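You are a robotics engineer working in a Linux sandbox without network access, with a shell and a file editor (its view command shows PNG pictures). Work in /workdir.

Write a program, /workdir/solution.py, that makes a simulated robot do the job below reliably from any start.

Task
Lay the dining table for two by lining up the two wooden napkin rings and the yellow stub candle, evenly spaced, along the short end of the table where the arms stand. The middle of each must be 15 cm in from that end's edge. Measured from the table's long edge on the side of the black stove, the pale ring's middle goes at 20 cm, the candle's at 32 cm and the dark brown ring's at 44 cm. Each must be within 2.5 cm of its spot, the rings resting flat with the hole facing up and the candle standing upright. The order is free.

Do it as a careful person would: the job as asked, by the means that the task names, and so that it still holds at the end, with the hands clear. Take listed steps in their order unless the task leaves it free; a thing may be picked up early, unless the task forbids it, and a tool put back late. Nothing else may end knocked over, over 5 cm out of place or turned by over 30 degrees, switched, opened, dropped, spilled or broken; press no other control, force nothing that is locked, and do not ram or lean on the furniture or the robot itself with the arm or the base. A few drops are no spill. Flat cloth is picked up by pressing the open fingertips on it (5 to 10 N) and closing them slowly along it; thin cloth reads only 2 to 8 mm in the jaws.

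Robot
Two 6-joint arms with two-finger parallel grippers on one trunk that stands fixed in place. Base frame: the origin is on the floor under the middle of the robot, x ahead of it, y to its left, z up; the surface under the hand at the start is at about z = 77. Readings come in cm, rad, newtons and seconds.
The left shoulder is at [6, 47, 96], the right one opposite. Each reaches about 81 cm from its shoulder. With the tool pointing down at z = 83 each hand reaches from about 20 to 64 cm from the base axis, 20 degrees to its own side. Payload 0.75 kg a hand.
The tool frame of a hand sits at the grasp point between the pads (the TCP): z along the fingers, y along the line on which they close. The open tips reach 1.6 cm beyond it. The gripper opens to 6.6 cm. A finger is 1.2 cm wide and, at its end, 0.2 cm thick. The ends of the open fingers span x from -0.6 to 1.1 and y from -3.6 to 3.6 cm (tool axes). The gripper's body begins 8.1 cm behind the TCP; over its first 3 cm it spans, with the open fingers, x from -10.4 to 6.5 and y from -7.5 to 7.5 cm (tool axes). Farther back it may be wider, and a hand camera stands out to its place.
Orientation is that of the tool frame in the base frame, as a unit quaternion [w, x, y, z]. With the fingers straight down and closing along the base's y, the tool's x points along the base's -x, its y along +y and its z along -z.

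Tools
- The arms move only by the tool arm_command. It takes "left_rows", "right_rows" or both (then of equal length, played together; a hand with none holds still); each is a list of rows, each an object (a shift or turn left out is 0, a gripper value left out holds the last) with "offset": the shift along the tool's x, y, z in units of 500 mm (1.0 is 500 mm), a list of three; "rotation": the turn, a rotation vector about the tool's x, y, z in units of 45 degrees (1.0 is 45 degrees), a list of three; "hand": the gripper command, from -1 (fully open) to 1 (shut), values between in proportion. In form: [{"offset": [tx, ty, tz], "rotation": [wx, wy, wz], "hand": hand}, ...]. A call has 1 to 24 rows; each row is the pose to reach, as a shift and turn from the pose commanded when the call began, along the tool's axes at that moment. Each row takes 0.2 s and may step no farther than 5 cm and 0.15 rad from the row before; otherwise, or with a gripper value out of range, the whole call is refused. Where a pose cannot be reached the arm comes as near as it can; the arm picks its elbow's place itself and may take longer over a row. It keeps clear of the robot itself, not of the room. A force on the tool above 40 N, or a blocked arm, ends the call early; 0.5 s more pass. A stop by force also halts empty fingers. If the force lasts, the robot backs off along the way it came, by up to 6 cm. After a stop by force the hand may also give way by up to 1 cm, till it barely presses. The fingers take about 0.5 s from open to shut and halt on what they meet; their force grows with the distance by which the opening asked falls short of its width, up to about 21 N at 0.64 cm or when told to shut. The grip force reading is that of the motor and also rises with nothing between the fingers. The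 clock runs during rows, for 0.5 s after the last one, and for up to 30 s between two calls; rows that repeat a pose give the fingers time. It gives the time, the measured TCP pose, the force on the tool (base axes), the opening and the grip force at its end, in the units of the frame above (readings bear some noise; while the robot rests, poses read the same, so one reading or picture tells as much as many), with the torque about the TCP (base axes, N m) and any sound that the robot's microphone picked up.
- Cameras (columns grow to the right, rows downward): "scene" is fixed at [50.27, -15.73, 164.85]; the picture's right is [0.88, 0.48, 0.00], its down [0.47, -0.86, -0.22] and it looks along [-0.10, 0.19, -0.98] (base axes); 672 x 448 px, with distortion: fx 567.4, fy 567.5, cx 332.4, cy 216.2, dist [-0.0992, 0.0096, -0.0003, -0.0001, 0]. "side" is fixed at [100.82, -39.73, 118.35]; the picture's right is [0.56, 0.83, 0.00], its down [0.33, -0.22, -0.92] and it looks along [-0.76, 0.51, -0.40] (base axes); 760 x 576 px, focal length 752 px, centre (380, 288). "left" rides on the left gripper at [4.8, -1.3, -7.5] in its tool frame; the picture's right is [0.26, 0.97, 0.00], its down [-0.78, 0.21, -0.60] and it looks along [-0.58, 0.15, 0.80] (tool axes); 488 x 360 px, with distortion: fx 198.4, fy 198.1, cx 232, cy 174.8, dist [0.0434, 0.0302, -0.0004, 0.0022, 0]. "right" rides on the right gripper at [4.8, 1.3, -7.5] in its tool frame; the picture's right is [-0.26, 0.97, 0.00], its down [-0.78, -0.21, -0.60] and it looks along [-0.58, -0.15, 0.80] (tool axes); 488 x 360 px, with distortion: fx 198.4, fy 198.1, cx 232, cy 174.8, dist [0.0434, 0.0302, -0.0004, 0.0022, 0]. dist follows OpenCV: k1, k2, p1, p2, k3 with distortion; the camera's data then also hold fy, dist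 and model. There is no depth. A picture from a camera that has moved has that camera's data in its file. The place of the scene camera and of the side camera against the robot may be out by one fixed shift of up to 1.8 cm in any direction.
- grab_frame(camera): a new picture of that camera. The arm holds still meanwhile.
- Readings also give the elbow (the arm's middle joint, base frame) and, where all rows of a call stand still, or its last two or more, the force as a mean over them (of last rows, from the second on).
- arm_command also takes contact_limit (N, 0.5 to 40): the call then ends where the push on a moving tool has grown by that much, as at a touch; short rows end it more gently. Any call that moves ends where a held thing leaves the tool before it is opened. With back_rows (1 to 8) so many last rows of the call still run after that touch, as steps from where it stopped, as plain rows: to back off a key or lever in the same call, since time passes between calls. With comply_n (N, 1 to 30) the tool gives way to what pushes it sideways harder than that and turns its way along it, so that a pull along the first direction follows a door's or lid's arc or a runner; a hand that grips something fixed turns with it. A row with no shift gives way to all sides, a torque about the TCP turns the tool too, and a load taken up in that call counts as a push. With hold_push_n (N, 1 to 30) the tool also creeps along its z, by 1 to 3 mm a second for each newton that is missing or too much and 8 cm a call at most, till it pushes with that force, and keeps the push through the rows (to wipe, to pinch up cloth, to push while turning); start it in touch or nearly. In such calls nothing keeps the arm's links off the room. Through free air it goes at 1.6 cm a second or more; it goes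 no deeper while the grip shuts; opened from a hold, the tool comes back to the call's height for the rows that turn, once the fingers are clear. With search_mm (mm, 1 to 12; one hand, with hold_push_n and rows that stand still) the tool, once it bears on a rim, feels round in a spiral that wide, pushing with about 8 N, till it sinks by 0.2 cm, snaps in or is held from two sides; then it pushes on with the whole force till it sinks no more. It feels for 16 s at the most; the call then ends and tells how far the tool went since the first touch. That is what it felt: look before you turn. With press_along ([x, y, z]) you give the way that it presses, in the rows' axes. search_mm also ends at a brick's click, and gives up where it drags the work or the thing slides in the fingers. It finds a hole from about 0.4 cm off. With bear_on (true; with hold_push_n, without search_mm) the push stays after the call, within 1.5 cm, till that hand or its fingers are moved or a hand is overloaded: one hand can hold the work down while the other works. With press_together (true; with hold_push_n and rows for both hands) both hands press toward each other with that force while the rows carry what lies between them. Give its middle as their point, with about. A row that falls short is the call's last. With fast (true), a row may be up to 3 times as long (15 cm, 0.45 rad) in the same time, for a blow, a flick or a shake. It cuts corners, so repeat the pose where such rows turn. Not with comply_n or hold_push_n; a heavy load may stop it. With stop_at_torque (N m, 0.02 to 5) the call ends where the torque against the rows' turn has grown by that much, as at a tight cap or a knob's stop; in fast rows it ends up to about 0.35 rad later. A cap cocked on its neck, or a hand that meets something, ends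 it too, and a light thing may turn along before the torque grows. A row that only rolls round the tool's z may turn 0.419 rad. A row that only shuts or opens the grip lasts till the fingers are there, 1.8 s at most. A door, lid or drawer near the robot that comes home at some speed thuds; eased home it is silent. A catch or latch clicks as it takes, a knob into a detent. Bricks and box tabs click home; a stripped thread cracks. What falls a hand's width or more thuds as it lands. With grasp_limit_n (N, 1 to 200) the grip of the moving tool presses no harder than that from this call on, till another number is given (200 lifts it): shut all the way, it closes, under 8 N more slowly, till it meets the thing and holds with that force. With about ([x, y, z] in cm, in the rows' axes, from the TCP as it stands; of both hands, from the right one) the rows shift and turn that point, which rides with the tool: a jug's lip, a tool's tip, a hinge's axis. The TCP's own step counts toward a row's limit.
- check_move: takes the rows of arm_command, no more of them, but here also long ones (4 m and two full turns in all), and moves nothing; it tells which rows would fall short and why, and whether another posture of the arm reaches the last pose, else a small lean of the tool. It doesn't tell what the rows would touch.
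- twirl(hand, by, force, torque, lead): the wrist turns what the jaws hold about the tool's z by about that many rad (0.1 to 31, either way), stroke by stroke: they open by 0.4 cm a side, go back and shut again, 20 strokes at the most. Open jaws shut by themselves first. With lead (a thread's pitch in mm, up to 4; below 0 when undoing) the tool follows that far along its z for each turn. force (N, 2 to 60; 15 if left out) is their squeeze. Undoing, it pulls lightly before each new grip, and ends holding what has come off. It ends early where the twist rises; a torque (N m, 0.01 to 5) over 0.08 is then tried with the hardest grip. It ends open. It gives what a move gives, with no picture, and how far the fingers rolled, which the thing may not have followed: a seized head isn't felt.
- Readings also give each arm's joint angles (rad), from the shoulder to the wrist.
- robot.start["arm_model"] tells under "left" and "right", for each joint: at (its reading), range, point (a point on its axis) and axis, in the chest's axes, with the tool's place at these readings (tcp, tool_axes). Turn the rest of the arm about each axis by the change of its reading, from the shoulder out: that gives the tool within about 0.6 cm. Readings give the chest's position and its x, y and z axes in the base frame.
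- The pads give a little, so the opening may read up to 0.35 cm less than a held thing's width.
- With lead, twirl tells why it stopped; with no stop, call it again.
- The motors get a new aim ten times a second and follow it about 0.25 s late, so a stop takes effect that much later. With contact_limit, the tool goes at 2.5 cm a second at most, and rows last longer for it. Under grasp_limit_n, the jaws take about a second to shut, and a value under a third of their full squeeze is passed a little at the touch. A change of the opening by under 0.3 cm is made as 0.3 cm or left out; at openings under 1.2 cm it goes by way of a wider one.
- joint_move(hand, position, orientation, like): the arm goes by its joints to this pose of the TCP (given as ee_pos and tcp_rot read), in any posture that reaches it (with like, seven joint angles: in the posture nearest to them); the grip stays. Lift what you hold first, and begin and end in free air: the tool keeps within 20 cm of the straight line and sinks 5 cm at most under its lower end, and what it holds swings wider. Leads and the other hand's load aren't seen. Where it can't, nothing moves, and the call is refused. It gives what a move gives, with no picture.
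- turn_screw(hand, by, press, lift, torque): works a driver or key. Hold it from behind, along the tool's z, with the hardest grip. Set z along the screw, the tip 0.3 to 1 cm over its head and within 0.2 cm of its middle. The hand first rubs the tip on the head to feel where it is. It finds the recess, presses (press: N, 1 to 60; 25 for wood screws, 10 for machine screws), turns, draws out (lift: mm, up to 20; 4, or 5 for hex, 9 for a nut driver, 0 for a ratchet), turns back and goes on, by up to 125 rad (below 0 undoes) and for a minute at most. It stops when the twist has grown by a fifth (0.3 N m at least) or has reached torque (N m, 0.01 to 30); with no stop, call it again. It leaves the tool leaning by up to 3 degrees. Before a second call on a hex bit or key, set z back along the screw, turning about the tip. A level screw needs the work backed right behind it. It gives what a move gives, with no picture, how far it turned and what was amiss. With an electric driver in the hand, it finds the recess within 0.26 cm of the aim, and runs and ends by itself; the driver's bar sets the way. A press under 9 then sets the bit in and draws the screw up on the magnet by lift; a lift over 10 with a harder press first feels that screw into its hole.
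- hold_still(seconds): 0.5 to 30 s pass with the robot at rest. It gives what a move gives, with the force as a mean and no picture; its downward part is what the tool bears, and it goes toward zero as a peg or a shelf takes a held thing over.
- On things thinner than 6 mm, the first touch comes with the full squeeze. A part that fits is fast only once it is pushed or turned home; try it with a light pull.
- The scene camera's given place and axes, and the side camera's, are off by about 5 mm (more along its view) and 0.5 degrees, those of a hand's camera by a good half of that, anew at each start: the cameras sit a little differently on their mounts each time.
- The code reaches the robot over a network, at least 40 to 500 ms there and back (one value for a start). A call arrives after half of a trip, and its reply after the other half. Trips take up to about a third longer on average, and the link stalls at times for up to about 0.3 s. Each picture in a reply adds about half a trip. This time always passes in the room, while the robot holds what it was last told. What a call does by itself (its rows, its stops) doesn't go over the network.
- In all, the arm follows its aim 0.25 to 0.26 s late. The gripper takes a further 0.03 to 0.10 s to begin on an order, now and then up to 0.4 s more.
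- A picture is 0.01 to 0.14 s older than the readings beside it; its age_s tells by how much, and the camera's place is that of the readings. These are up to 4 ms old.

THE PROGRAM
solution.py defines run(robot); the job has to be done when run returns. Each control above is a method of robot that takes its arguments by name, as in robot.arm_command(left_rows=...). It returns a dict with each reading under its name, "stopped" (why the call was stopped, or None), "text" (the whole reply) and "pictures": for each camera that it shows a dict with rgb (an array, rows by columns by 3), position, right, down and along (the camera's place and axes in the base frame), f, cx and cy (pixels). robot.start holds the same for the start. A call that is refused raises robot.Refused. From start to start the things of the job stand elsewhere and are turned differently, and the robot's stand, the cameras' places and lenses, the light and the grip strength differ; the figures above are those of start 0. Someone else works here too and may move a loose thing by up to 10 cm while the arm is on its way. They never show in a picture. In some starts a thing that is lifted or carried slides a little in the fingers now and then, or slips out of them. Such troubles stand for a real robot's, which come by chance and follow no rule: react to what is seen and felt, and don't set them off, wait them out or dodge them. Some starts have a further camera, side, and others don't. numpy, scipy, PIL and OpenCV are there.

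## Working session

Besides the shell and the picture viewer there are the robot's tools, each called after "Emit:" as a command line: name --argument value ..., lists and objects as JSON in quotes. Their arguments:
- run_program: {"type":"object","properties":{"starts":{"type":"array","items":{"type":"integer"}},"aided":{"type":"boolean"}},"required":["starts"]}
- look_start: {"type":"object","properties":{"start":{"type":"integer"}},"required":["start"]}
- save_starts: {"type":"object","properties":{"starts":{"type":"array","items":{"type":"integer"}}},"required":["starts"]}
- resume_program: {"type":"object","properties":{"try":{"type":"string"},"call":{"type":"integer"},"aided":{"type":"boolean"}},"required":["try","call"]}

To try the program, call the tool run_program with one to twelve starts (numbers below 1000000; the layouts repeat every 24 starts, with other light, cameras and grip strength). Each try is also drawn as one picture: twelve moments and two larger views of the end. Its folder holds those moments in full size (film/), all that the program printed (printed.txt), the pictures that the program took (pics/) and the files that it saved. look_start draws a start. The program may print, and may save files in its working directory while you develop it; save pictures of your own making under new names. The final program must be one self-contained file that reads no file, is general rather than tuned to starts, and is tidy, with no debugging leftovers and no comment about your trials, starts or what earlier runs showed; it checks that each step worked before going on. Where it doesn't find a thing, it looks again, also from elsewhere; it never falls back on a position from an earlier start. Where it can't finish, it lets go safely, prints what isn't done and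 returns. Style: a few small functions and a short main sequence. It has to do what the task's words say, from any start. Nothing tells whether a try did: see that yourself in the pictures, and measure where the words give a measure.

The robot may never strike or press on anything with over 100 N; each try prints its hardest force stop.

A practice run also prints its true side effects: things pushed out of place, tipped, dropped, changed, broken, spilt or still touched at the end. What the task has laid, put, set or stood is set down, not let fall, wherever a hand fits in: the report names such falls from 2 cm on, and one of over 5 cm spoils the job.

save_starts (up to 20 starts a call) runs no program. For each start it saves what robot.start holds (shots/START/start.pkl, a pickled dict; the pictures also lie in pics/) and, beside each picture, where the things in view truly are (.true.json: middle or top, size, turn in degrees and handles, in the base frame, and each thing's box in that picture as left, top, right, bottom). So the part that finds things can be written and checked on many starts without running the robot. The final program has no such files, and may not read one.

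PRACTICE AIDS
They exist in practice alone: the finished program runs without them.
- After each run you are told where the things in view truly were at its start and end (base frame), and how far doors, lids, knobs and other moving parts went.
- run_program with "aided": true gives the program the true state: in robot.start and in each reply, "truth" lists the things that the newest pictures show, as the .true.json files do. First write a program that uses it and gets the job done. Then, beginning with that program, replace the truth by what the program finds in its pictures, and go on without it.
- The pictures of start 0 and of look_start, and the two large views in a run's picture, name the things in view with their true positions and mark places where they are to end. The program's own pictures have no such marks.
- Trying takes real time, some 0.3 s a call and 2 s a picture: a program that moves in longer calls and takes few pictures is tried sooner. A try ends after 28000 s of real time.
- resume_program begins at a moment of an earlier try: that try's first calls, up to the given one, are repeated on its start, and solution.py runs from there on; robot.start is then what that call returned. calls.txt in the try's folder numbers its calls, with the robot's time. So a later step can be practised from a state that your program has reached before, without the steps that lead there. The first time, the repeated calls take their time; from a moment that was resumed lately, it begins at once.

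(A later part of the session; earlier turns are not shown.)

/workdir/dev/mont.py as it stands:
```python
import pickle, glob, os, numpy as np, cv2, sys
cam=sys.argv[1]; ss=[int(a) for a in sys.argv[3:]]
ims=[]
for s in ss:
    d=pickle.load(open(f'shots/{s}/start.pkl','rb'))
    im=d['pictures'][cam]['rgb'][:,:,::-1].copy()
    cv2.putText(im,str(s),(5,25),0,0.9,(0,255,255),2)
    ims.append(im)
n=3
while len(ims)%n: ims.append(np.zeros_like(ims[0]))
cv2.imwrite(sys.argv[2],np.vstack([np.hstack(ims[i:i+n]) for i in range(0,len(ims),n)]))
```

View /workdir/dev/m1.png

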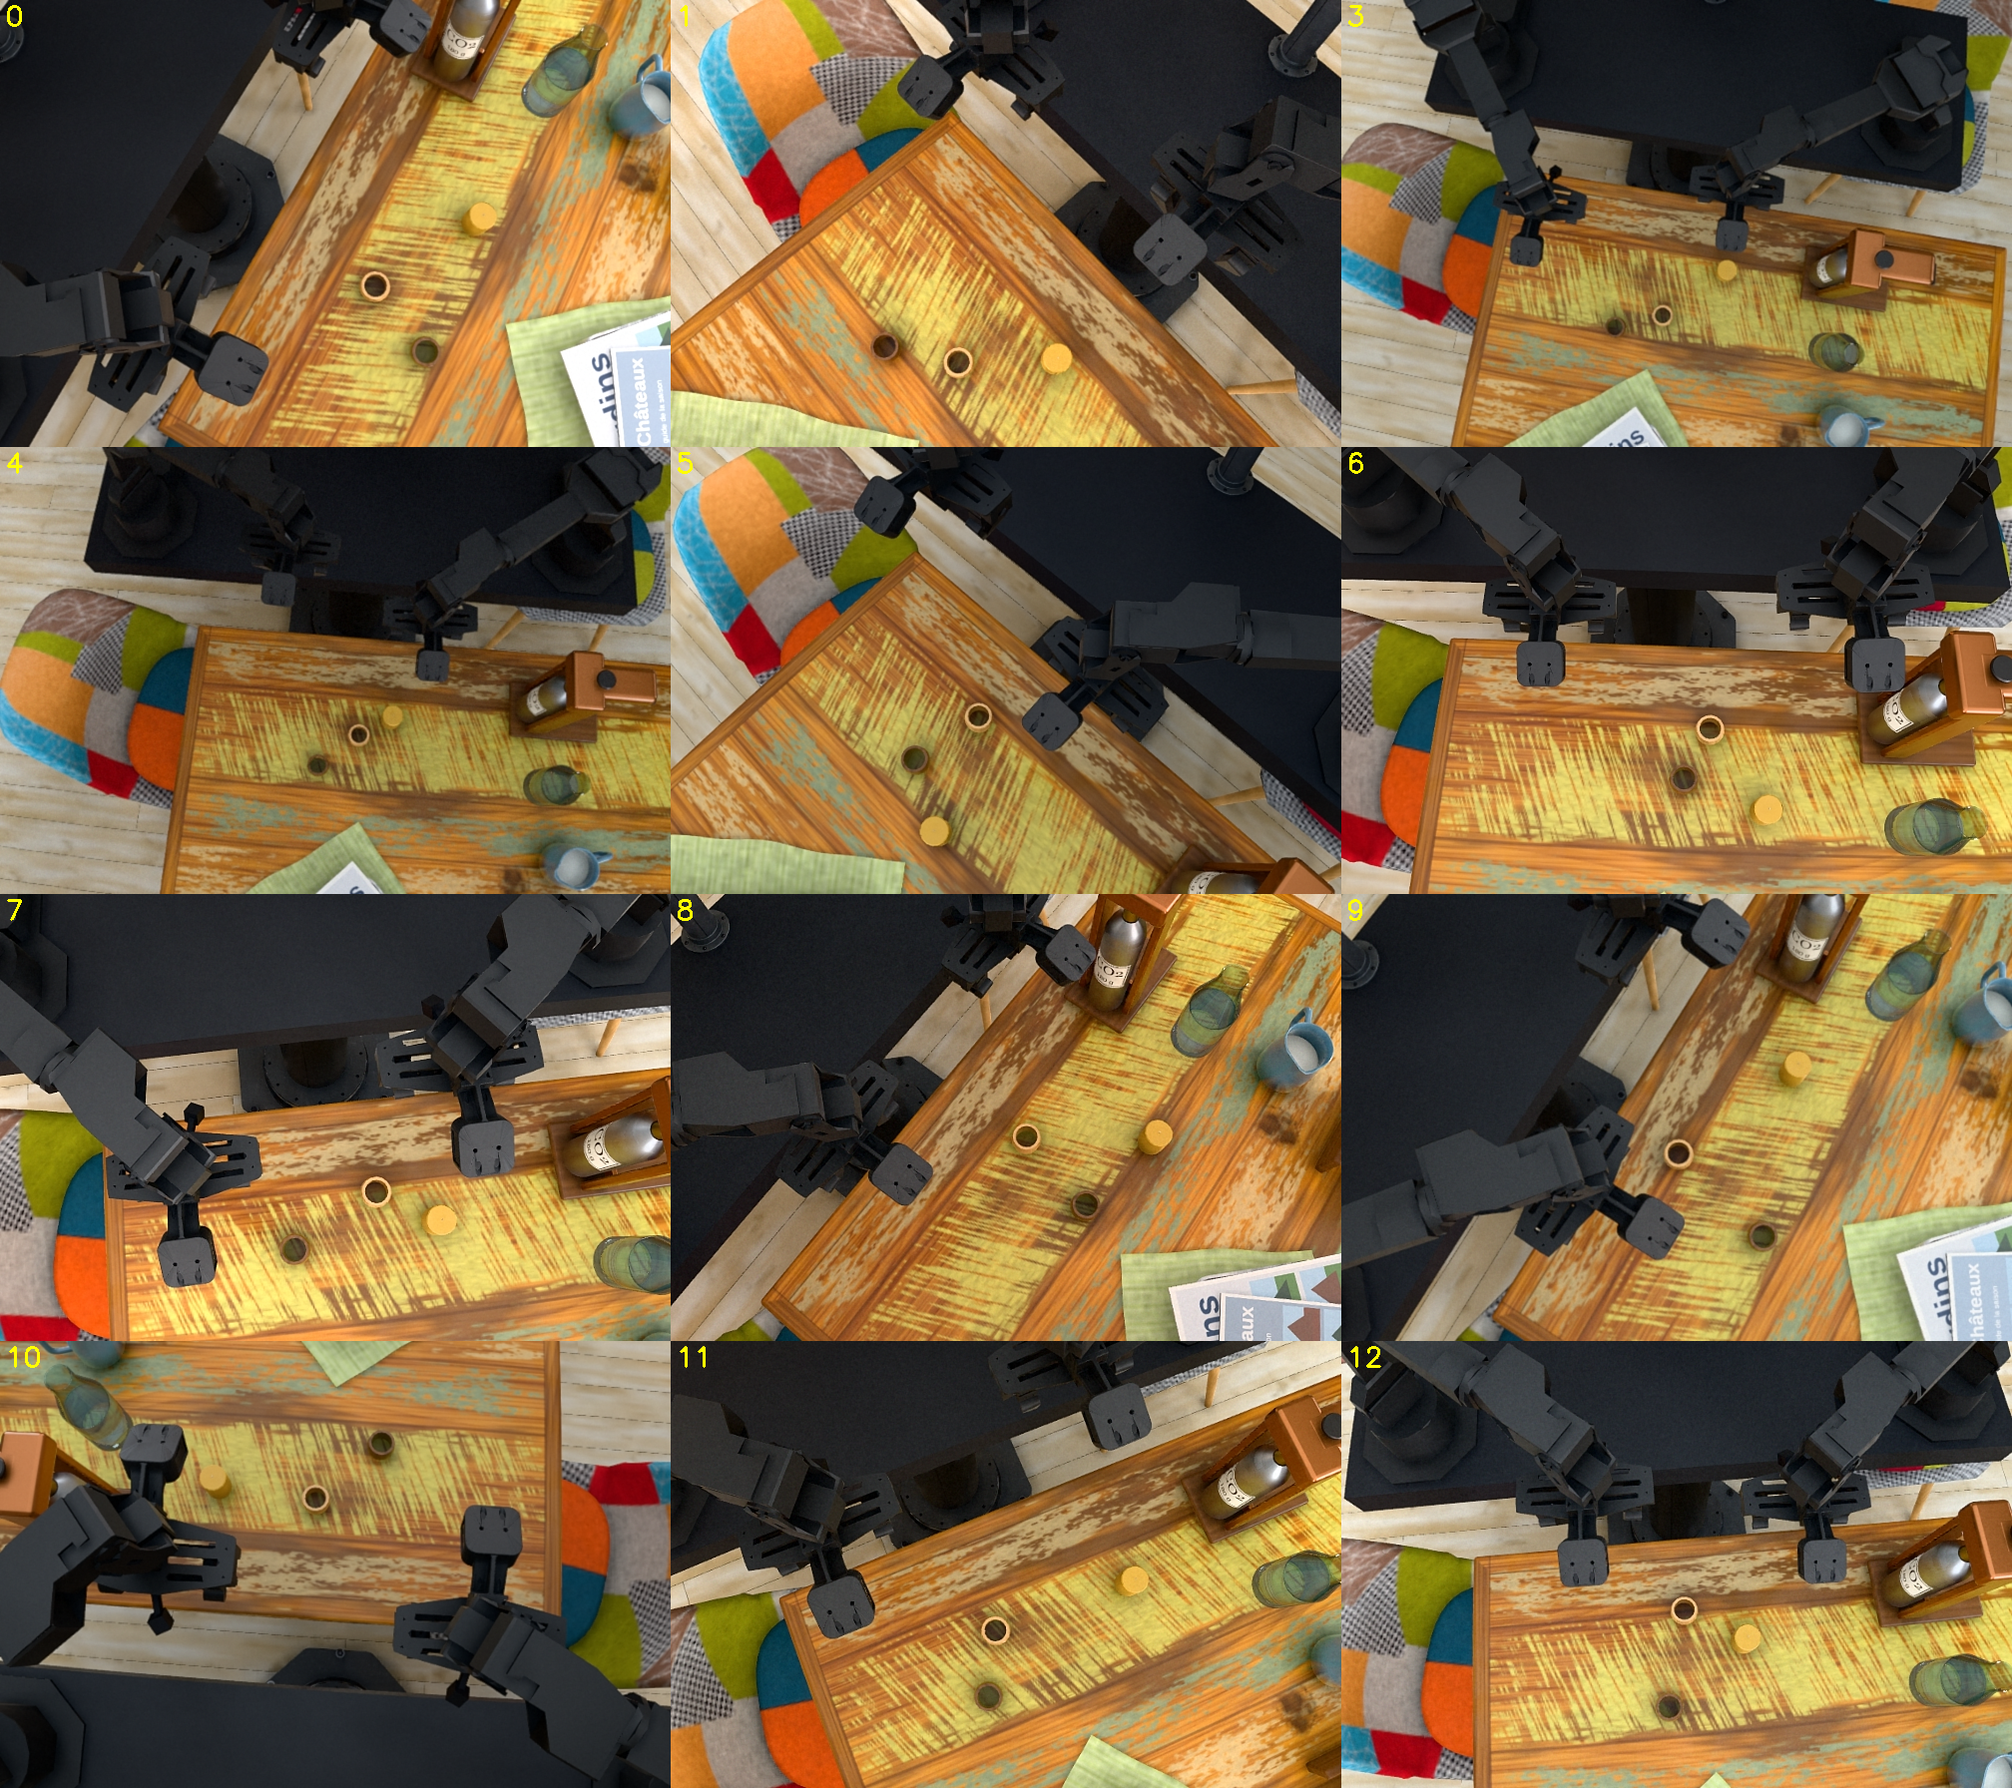

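View /workdir/dev/m2.png

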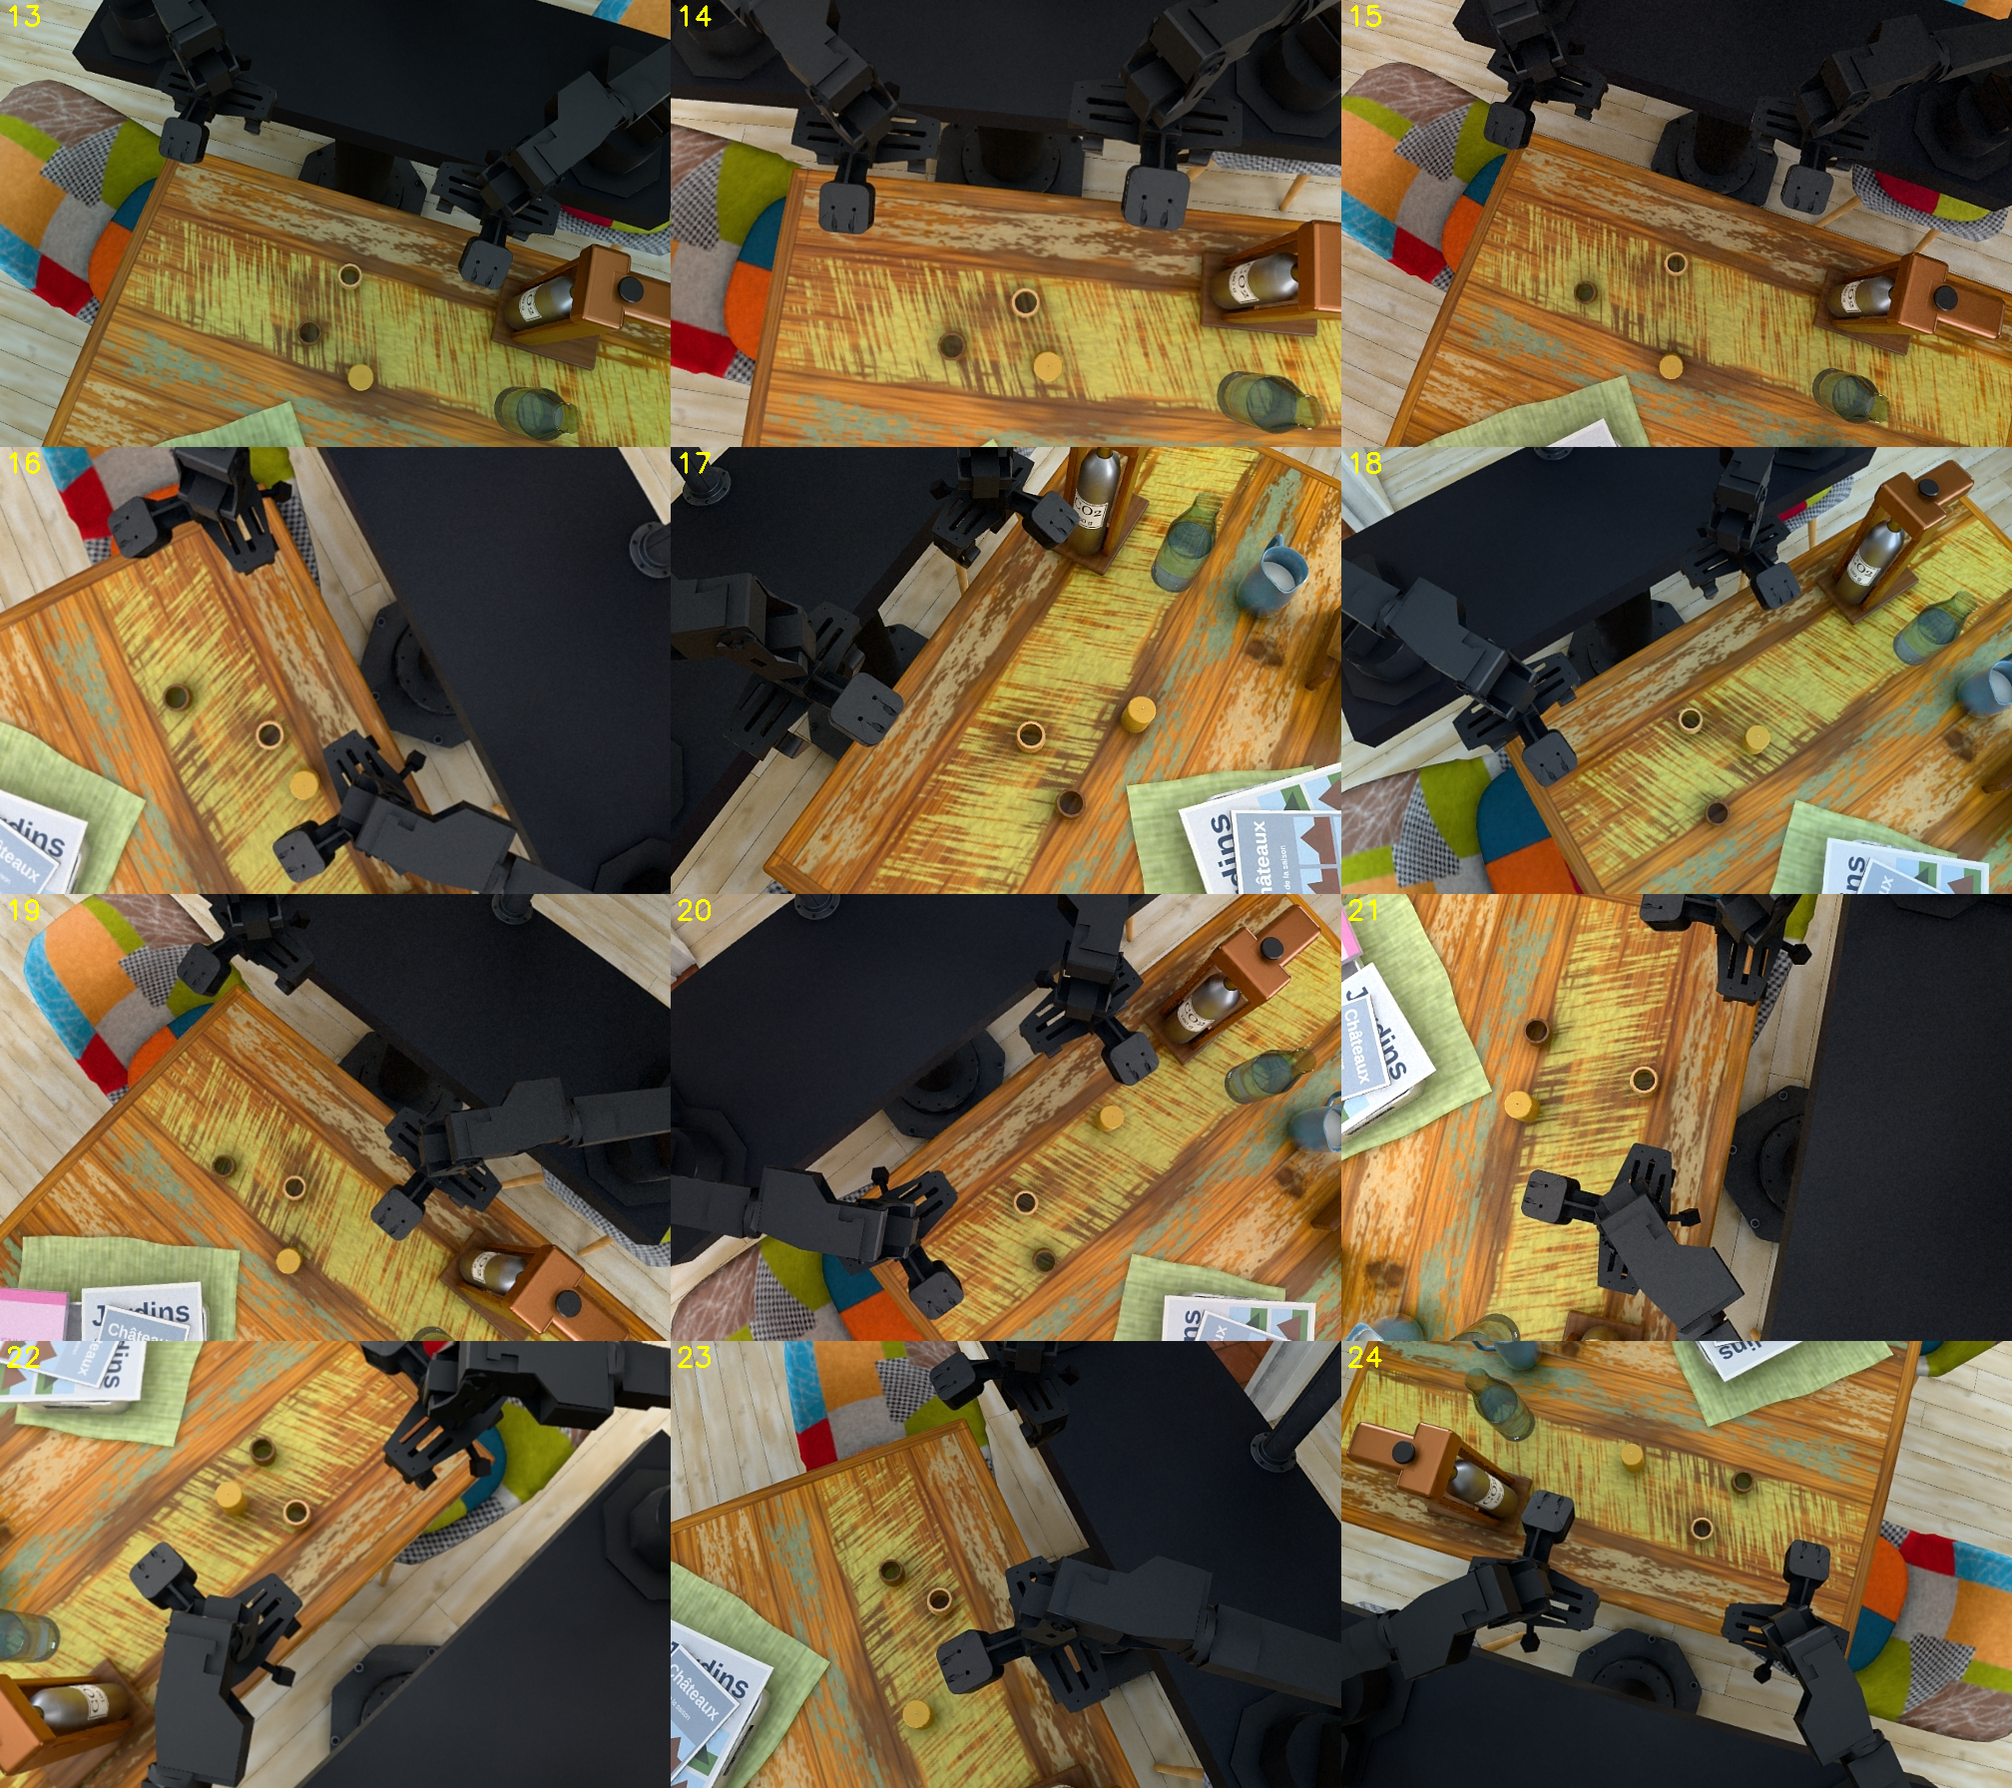

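```bash
cd /workdir; cat > dev/common.py <<'E'
import pickle, json, glob, os, numpy as np, cv2
def load(s):
    d=pickle.load(open(f'/workdir/shots/{s}/start.pkl','rb'))
    th=json.load(open(f'/workdir/shots/{s}/pics/000_scene.true.json'))['things']
    rings=[t for t in th if t['name']=='napkin ring']
    T={'pale':rings[0]['centre'],'dark':rings[1]['centre'],'candle':[t for t in th if t['name']=='stub candle'][0]['centre']}
    tb=[t for t in th if t['name']=='dining table'][0]['top']
    T['corner']=[tb[0]-72,tb[1]-58]
    return d,T
def starts(): return sorted(int(os.path.basename(p)) for p in glob.glob('/workdir/shots/*'))
def project(p,P):
    P=np.asarray(P,float)-p['position']
    x=P@p['right'];y=P@p['down'];z=P@p['along']
    x=x/z;y=y/z
    k1,k2,p1,p2,k3=p.get('dist',np.zeros(5))
    r=x*x+y*y;g=1+k1*r+k2*r*r+k3*r**3
    xd=x*g+2*p1*x*y+p2*(r+2*x*x);yd=y*g+p1*(r+2*y*y)+2*p2*x*y
    return np.stack([p['f']*xd+p['cx'],p.get('fy',p['f'])*yd+p['cy']],-1)
def top(p,z,x0=20,x1=85,y0=-55,y1=45,res=6):
    xs=x1-np.arange(int((x1-x0)*res))/res; ys=y1-np.arange(int((y1-y0)*res))/res
    X,Y=np.meshgrid(xs,ys,indexing='ij')
    uv=project(p,np.stack([X,Y,np.full_like(X,z)],-1)).astype(np.float32)
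    return cv2.remap(p['rgb'],uv[...,0],uv[...,1],cv2.INTER_CUBIC), (lambda x,y:(int(round((y1-y)*res)),int(round((x1-x)*res))))
def sheet(ims,n,fn):
    ims=list(ims)
    while len(ims)%n: ims.append(np.zeros_like(ims[0]))
    cv2.imwrite(fn,np.vstack([np.hstack(ims[i:i+n]) for i in range(0,len(ims),n)])[:,:,::-1])
E
cat > dev/t1.py <<'E'
from common import *
ims=[]
for s in starts()[:12]:
    d,T=load(s)
    im,f=top(d['pictures']['scene'],77)
    cx,cy=T['corner']
    cv2.line(im,f(cx,cy),f(cx+60,cy),(0,0,255),1);cv2.line(im,f(cx,cy),f(cx,cy+100),(0,0,255),1)
    for k in ['pale','dark','candle']: cv2.circle(im,f(*T[k][:2]),2,(255,0,0),-1)
    cv2.putText(im,str(s),(5,25),0,0.9,(0,255,255),2)
    ims.append(im)
sheet(ims,3,'m1.png')
E
cd dev; python3 t1.py; cd ..; python3 dev/mont.py side dev/m2.png 1 3 4 5 6 7 8 9 10
```

```text
(no output)
```

View /workdir/dev/m1.png

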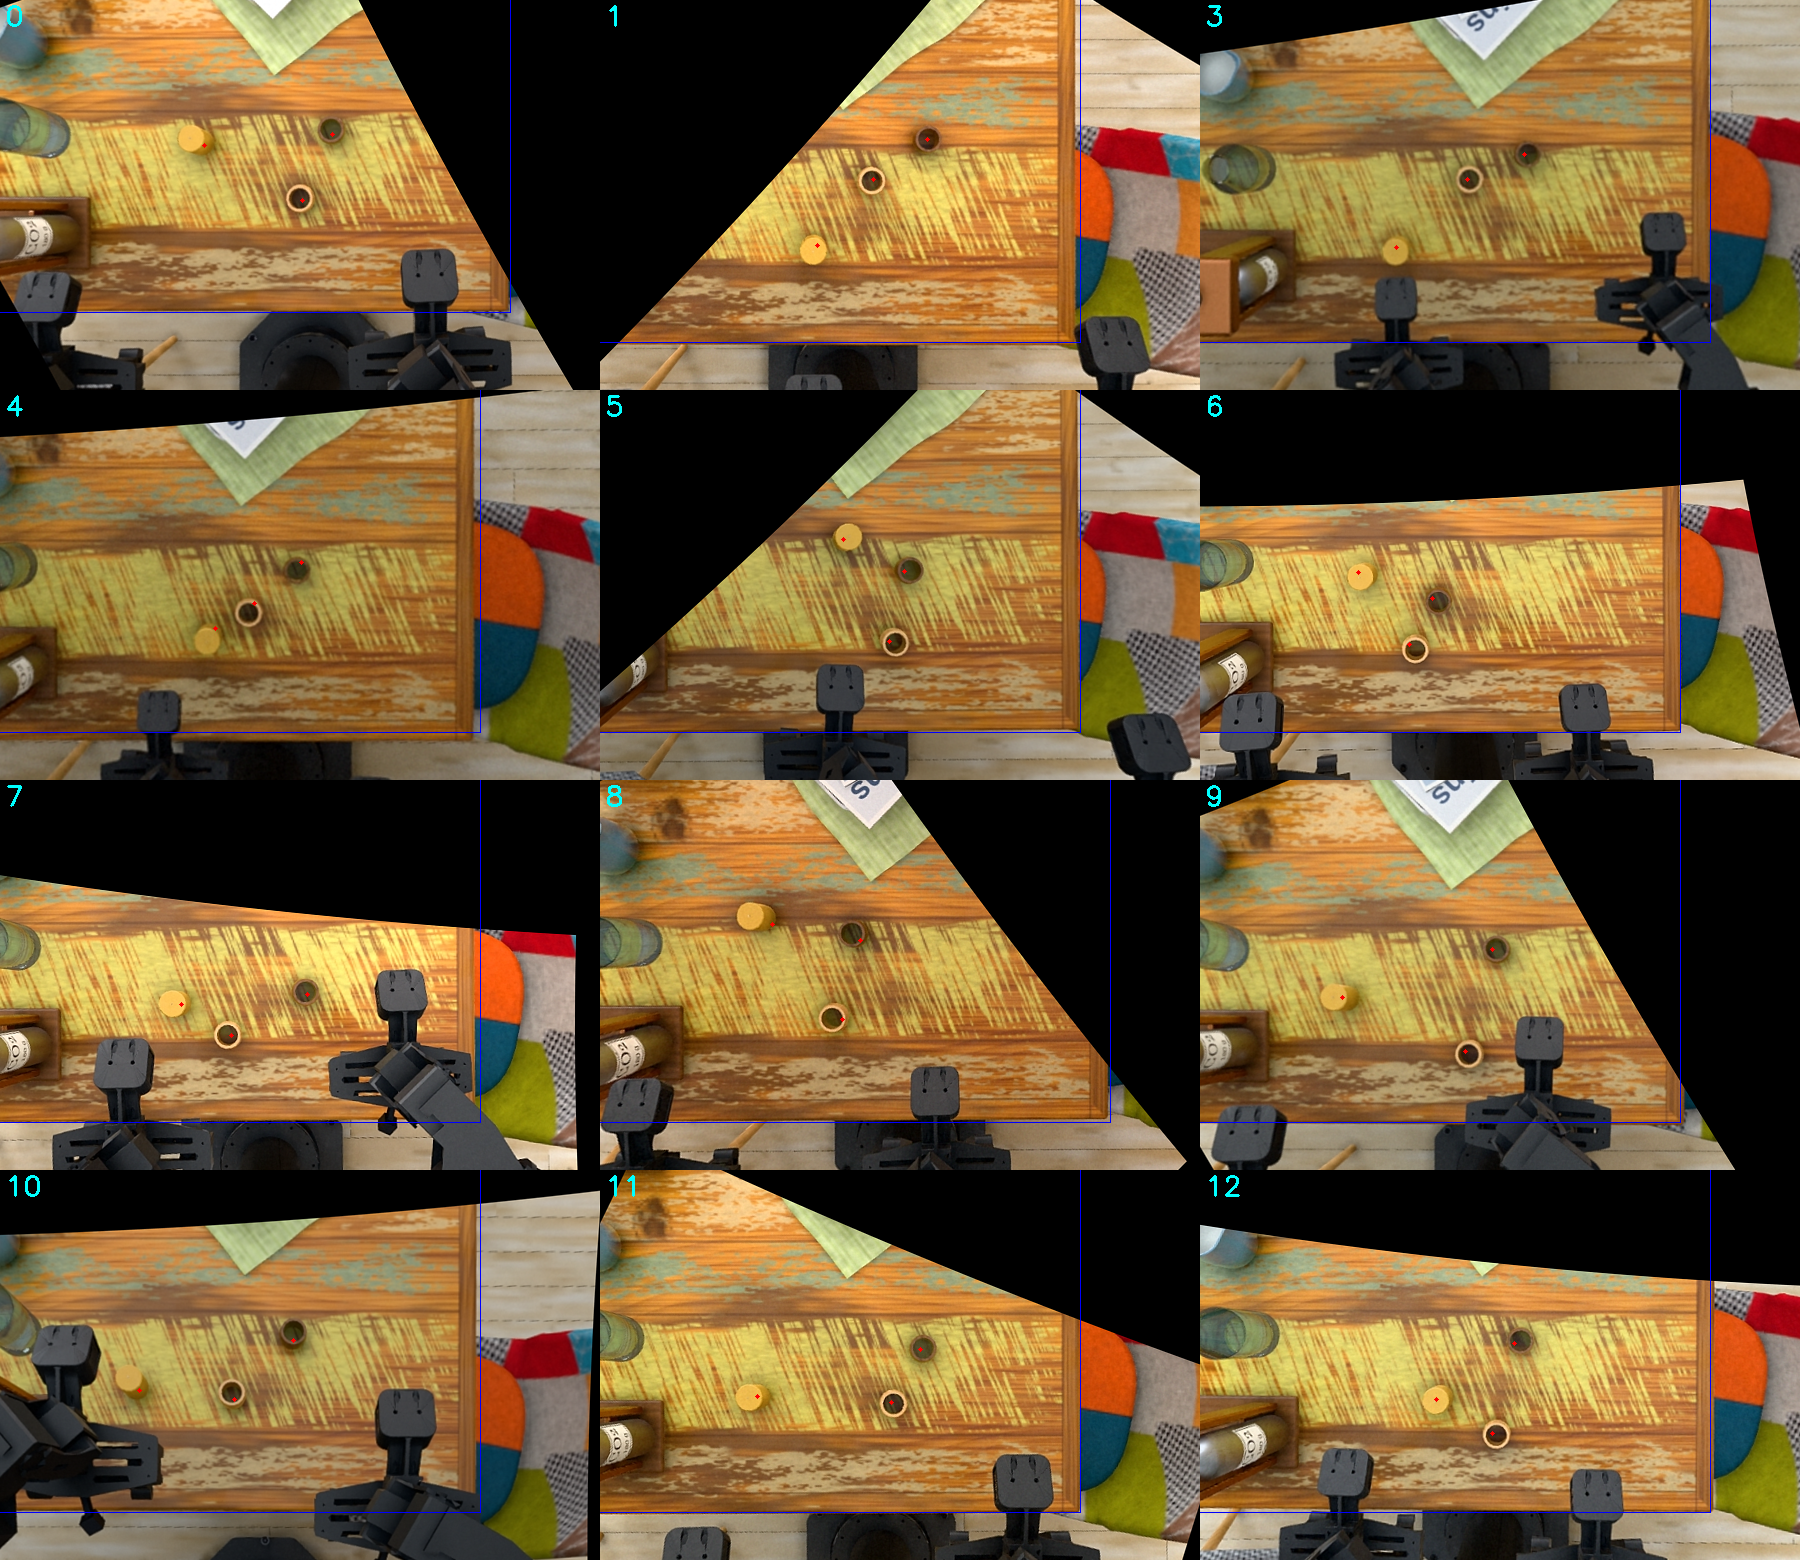

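View /workdir/dev/m2.png

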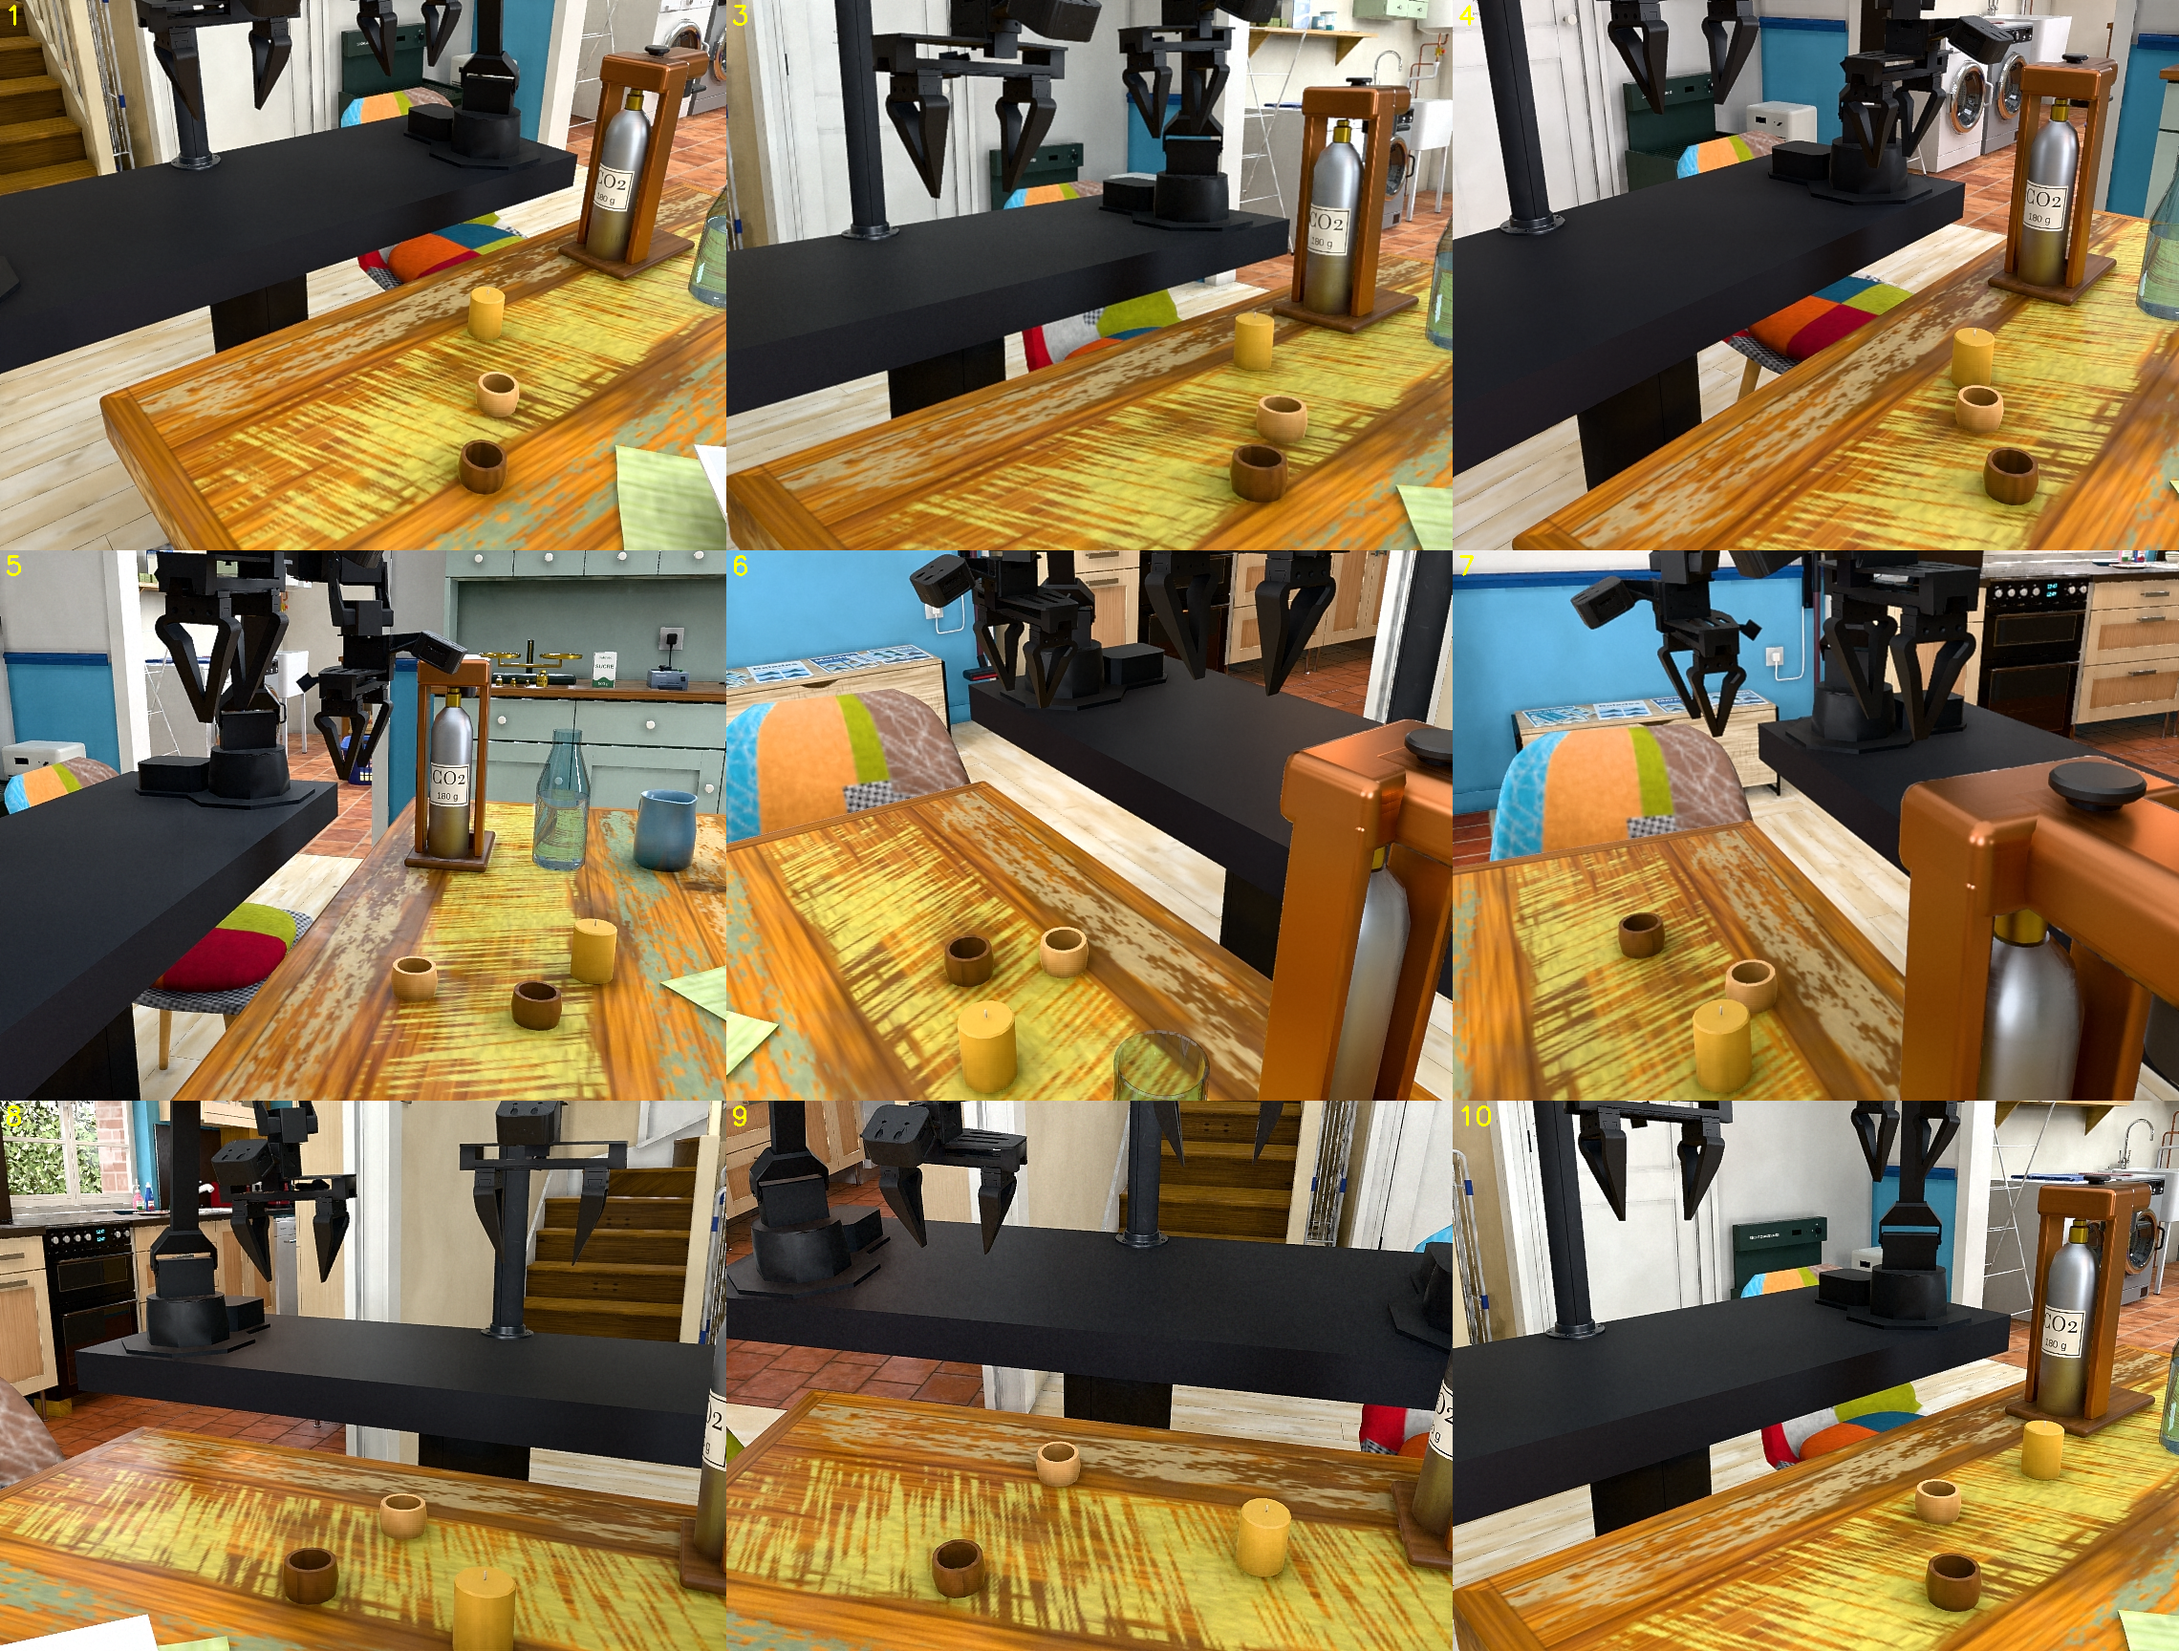

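```bash
cd /workdir; cat > dev/logwrap.py <<'E'


class _Log:
    """Development only: keeps every call and reply."""
    def __init__(s, robot):
        s.r = robot; s.start = robot.start; s.Refused = robot.Refused; s.log = [('start', {}, robot.start)]
    def __getattr__(s, name):
        f = getattr(s.r, name)
        def g(**k):
            out = f(**k); s.log.append((name, k, out)); return out
        return g

_run = run
def run(robot):
    import pickle
    w = _Log(robot)
    try:
        _run(w)
    finally:
        pickle.dump(w.log, open('log.pkl', 'wb'))
E
cat > dev/exp1.py <<'E'
import numpy as np
from scipy.spatial.transform import Rotation as Rot
def axes(yaw,tilt):
    z=np.array([np.sin(tilt)*np.cos(yaw),np.sin(tilt)*np.sin(yaw),-np.cos(tilt)]); y=np.array([-np.sin(yaw),np.cos(yaw),0])
    return np.stack([np.cross(y,z),y,z],1)
class Arm:
    def __init__(s,robot,side):
        s.r=robot;s.side=side;s.read(robot.start);s.cp,s.cR=s.p.copy(),s.R.copy();s.g=-1
    def read(s,o):
        s.o=o;s.p=np.array(o[s.side+'_ee_pos']);s.R=Rot.from_quat(o[s.side+'_tcp_rot'],scalar_first=True).as_matrix()
    def move(s,p,R,g=None,step=3,**k):
        if g is not None:s.g=g
        d=s.cR.T@(np.array(p)-s.cp);w=Rot.from_matrix(s.cR.T@R).as_rotvec()
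        n=int(max(1,np.ceil(np.linalg.norm(d)/step),np.ceil(np.linalg.norm(w)/.12)))
        rows=[dict(offset=list(d*i/n/50),rotation=list(w*i/n/(np.pi/4)),hand=s.g) for i in range(1,n+1)]
        o=s.r.arm_command(**{s.side+'_rows':rows},**k);s.read(o);s.cp,s.cR=np.array(p,float),R
        print(s.side,'t',o['time_s'],'cmd',np.round(p,1),'err',np.round(s.p-p,2),np.round(np.degrees(Rot.from_matrix(s.R@R.T).as_rotvec()),1),'F',o[s.side+'_ft_force'],'op',o[s.side+'_opening'],o[s.side+'_grip_force'],o['stopped'],list(o['pictures']))
        return o
def run(robot):
    L,R=Arm(robot,'left'),Arm(robot,'right')
    T=robot.start['truth']; T=T['things'] if isinstance(T,dict) else T
    rings=[t['centre'] for t in T if t['name']=='napkin ring']
    o=L.move([16,20,104],axes(-.9,0));print(o['text'])
    R.move([16,-20,104],axes(.9,0))
    o=robot.grab_frame(camera='scene');print(o['text'][:600])
    for c,goal in ((rings[0],[48,-20]),(rings[1],[48,4])):
        c=np.array(c);yaw=np.arctan2(c[1]+47,c[0]-6);A=axes(yaw,np.radians(30))
        g=c+[0,0,.4]-.7*A[:,2]
        R.move(g+[-5,-5,18],A)
        for back in (12,7,3.5):
            R.move(g-back*A[:,2],A);robot.grab_frame(camera='right')
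        robot.grab_frame(camera='side')
        R.move(g,A,step=1);robot.grab_frame(camera='right');robot.grab_frame(camera='side')
        R.move(g,A,g=1);robot.grab_frame(camera='right')
        R.move(g+[0,0,4],A,step=1);robot.grab_frame(camera='right');robot.grab_frame(camera='side')
        yaw=np.arctan2(goal[1]+47,goal[0]-6);A=axes(yaw,np.radians(30))
        g=np.array([*goal,78.8])-.7*A[:,2]
        R.move(g+[0,0,4],A,step=2);robot.grab_frame(camera='right')
        R.move(g,A,step=1);robot.grab_frame(camera='side')
        R.move(g,A,g=-1)
        R.move(g+[0,0,10],A)
E
cat dev/exp1.py dev/logwrap.py > solution.py
```

```text
(no output)
```

Emit:
run_program --starts '[0]' --aided true

```text
start 0: the program ran to its end; ended at 40 s after 47 calls; force stops 0; side effects: none; picture: runs/003_start0/film.png
truly, at the start (base frame, cm): napkin ring middle [51.6, -5.4, 78.4], turned 119.0 degrees; dining table top [105.0, 18.0, 77.0], turned 90.0 degrees; stub candle middle [60.8, 11.0, 79.7], turned 0.0 degrees; napkin ring middle [62.6, -10.4, 78.4], turned 167.0 degrees; gas button middle [46.0, 36.0, 107.7], slid to -0.0 (shut 0.0, open 0.4); gas cylinder middle [46.0, 33.0, 90.7], turned 0.0 degrees; soda maker middle [46.0, 38.5, 92.0], turned -180.0 degrees; soda maker seal middle [46.0, 43.3, 102.1], slid to 0.0 (shut 0.0, open 2.2); soda flask middle [62.0, 36.0, 87.0], turned 90.0 degrees
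truly, at the end (base frame, cm): napkin ring middle [47.7, -18.9, 78.4], turned 130.0 degrees; dining table top [105.0, 18.0, 77.0], turned 90.0 degrees; stub candle middle [60.8, 11.0, 79.7], turned 0.0 degrees; napkin ring middle [47.9, 4.6, 78.4], turned -173.0 degrees; gas cylinder middle [46.0, 33.0, 90.7], turned 0.0 degrees; soda maker middle [46.0, 38.5, 92.0], turned -180.0 degrees; gas button middle [46.0, 36.0, 107.7], slid to -0.0 (shut 0.0, open 0.4); soda flask middle [62.0, 36.0, 87.0], turned 90.0 degrees; soda maker seal middle [46.0, 43.3, 102.1], slid to 0.0 (shut 0.0, open 2.2)
truly, parts that move: gas button slides from 0 (shut) to 4 (open) mm: -0 at the start, -0 to -0 on the way, -0 at the end; soda maker seal slides from 0 (shut) to 22 (open) mm: 0 at the start, 0 to 0 on the way, 0 at the end
6  0.21] [-0.2  0.2  0.1] F [-11.9, -9.9, -0.6] op 6.6 0.1 None []
right t 8.6 cmd [46.9 -9.7 89.8] err [0.18 0.02 0.98] [ 0.4 -0.4 -0.2] F [2.0, 0.2, 5.0] op 6.6 0.1 None []
right t 9.7 cmd [48.8 -8.  85.5] err [-0.16 -0.18  0.36] [-0.1  0.2 -0.2] F [-11.2, -10.1, 3.1] op 6.6 0.0 None []
right t 10.8 cmd [50.  -6.8 82.4] err [-0.16 -0.13  0.28] [-0.1  0.2 -0.2] F [-12.3, -10.6, 3.4] op 6.6 0.1 None []
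right t 12.4 cmd [51.3 -5.6 79.4] err [-0.16 -0.09  0.08] [-0.2  0.2 -0. ] F [-11.7, -10.5, 4.7] op 6.6 0.0 None []
right t 14.2 cmd [51.3 -5.6 79.4] err [-0.02  0.07  0.14] [0.1 0.2 0. ] F [-13.0, -9.9, 3.4] op 4.68 21.6 None []
right t 16.2 cmd [51.3 -5.6 83.4] err [-0.46 -0.44 -2.31] [-1.6  1.5  0.2] F [1.4, 1.6, -9.4] op 4.37 20.7 None []
right t 18.6 cmd [ 47.7 -20.2  83.4] err [-0.26  0.28 -1.16] [-0.9  1.4  0.1] F [12.1, 8.8, -6.2] op 4.37 20.8 None []
right t 20.1 cmd [ 47.7 -20.2  79.4] err [0.11 0.33 0.8 ] [ 0.2 -0.4  0.2] F [2.5, 1.6, 5.1] op 4.37 21.1 None []
right t 21.2 cmd [ 47.7 -20.2  79.4] err [0.11 0.29 0.66] [ 0.5 -0.4  0.1] F [-3.5, 0.0, 2.9] op 6.57 0.1 None []
right t 22.6 cmd [ 47.7 -20.2  89.4] err [-0.35 -0.27 -1.55] [-0.8  1.4  0.1] F [-0.5, 0.8, -9.0] op 6.57 0.0 None []
right t 24.2 cmd [ 57.3 -15.6  97.4] err [-0.38  0.04  0.21] [ 0.2  0.  -0.1] F [-17.3, -9.2, -4.1] op 6.57 0.1 None []
right t 25.4 cmd [ 57.3 -13.8  89.8] err [ 0.15 -0.09  0.87] [ 0.3 -0.1 -0.2] F [2.9, 0.7, 5.6] op 6.57 0.1 None []
right t 26.5 cmd [ 59.4 -12.5  85.5] err [-0.16 -0.21  0.19] [-0.1  0.5 -0.2] F [-14.3, -11.3, 2.6] op 6.57 0.2 None []
right t 27.6 cmd [ 60.8 -11.5  82.4] err [-0.06 -0.1   0.2 ] [ 0.   0.3 -0.2] F [-17.6, -11.7, 2.5] op 6.57 0.0 None []
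right t 29.3 cmd [ 62.3 -10.6  79.4] err [-0.02 -0.06  0.3 ] [ 0.1  0.2 -0.1] F [-22.2, -14.0, 3.3] op 6.57 0.1 None []
right t 31.0 cmd [ 62.3 -10.6  79.4] err [ 0.09 -0.04  0.27] [ 0.   0.  -0.2] F [-2.1, -2.9, 3.2] op 4.74 21.0 None []
right t 32.5 cmd [ 62.3 -10.6  83.4] err [-0.47 -0.42 -2.91] [-1.3  2.1 -0.3] F [0.0, 0.1, -8.4] op 4.71 20.5 None []
right t 35.5 cmd [47.8  3.7 83.4] err [ 0.   -0.36 -1.54] [-1.3  1.  -0.3] F [-4.5, -6.3, -3.6] op 4.71 20.8 None []
right t 37.0 cmd [47.8  3.7 79.4] err [0.32 0.1  0.62] [ 0.1 -0.2 -0.3] F [1.8, 3.1, 5.1] op 4.71 20.9 None []
right t 38.2 cmd [47.8  3.7 79.4] err [0.37 0.   0.43] [-0.2 -0.4 -0.3] F [3.9, 3.1, 3.6] op 6.6 0.1 None []
right t 39.5 cmd [47.8  3.7 89.4] err [-0.07 -0.41 -2.81] [-2.2  1.1 -0.3] F [1.4, -0.4, -7.0] op 6.6 0.0 None []
```

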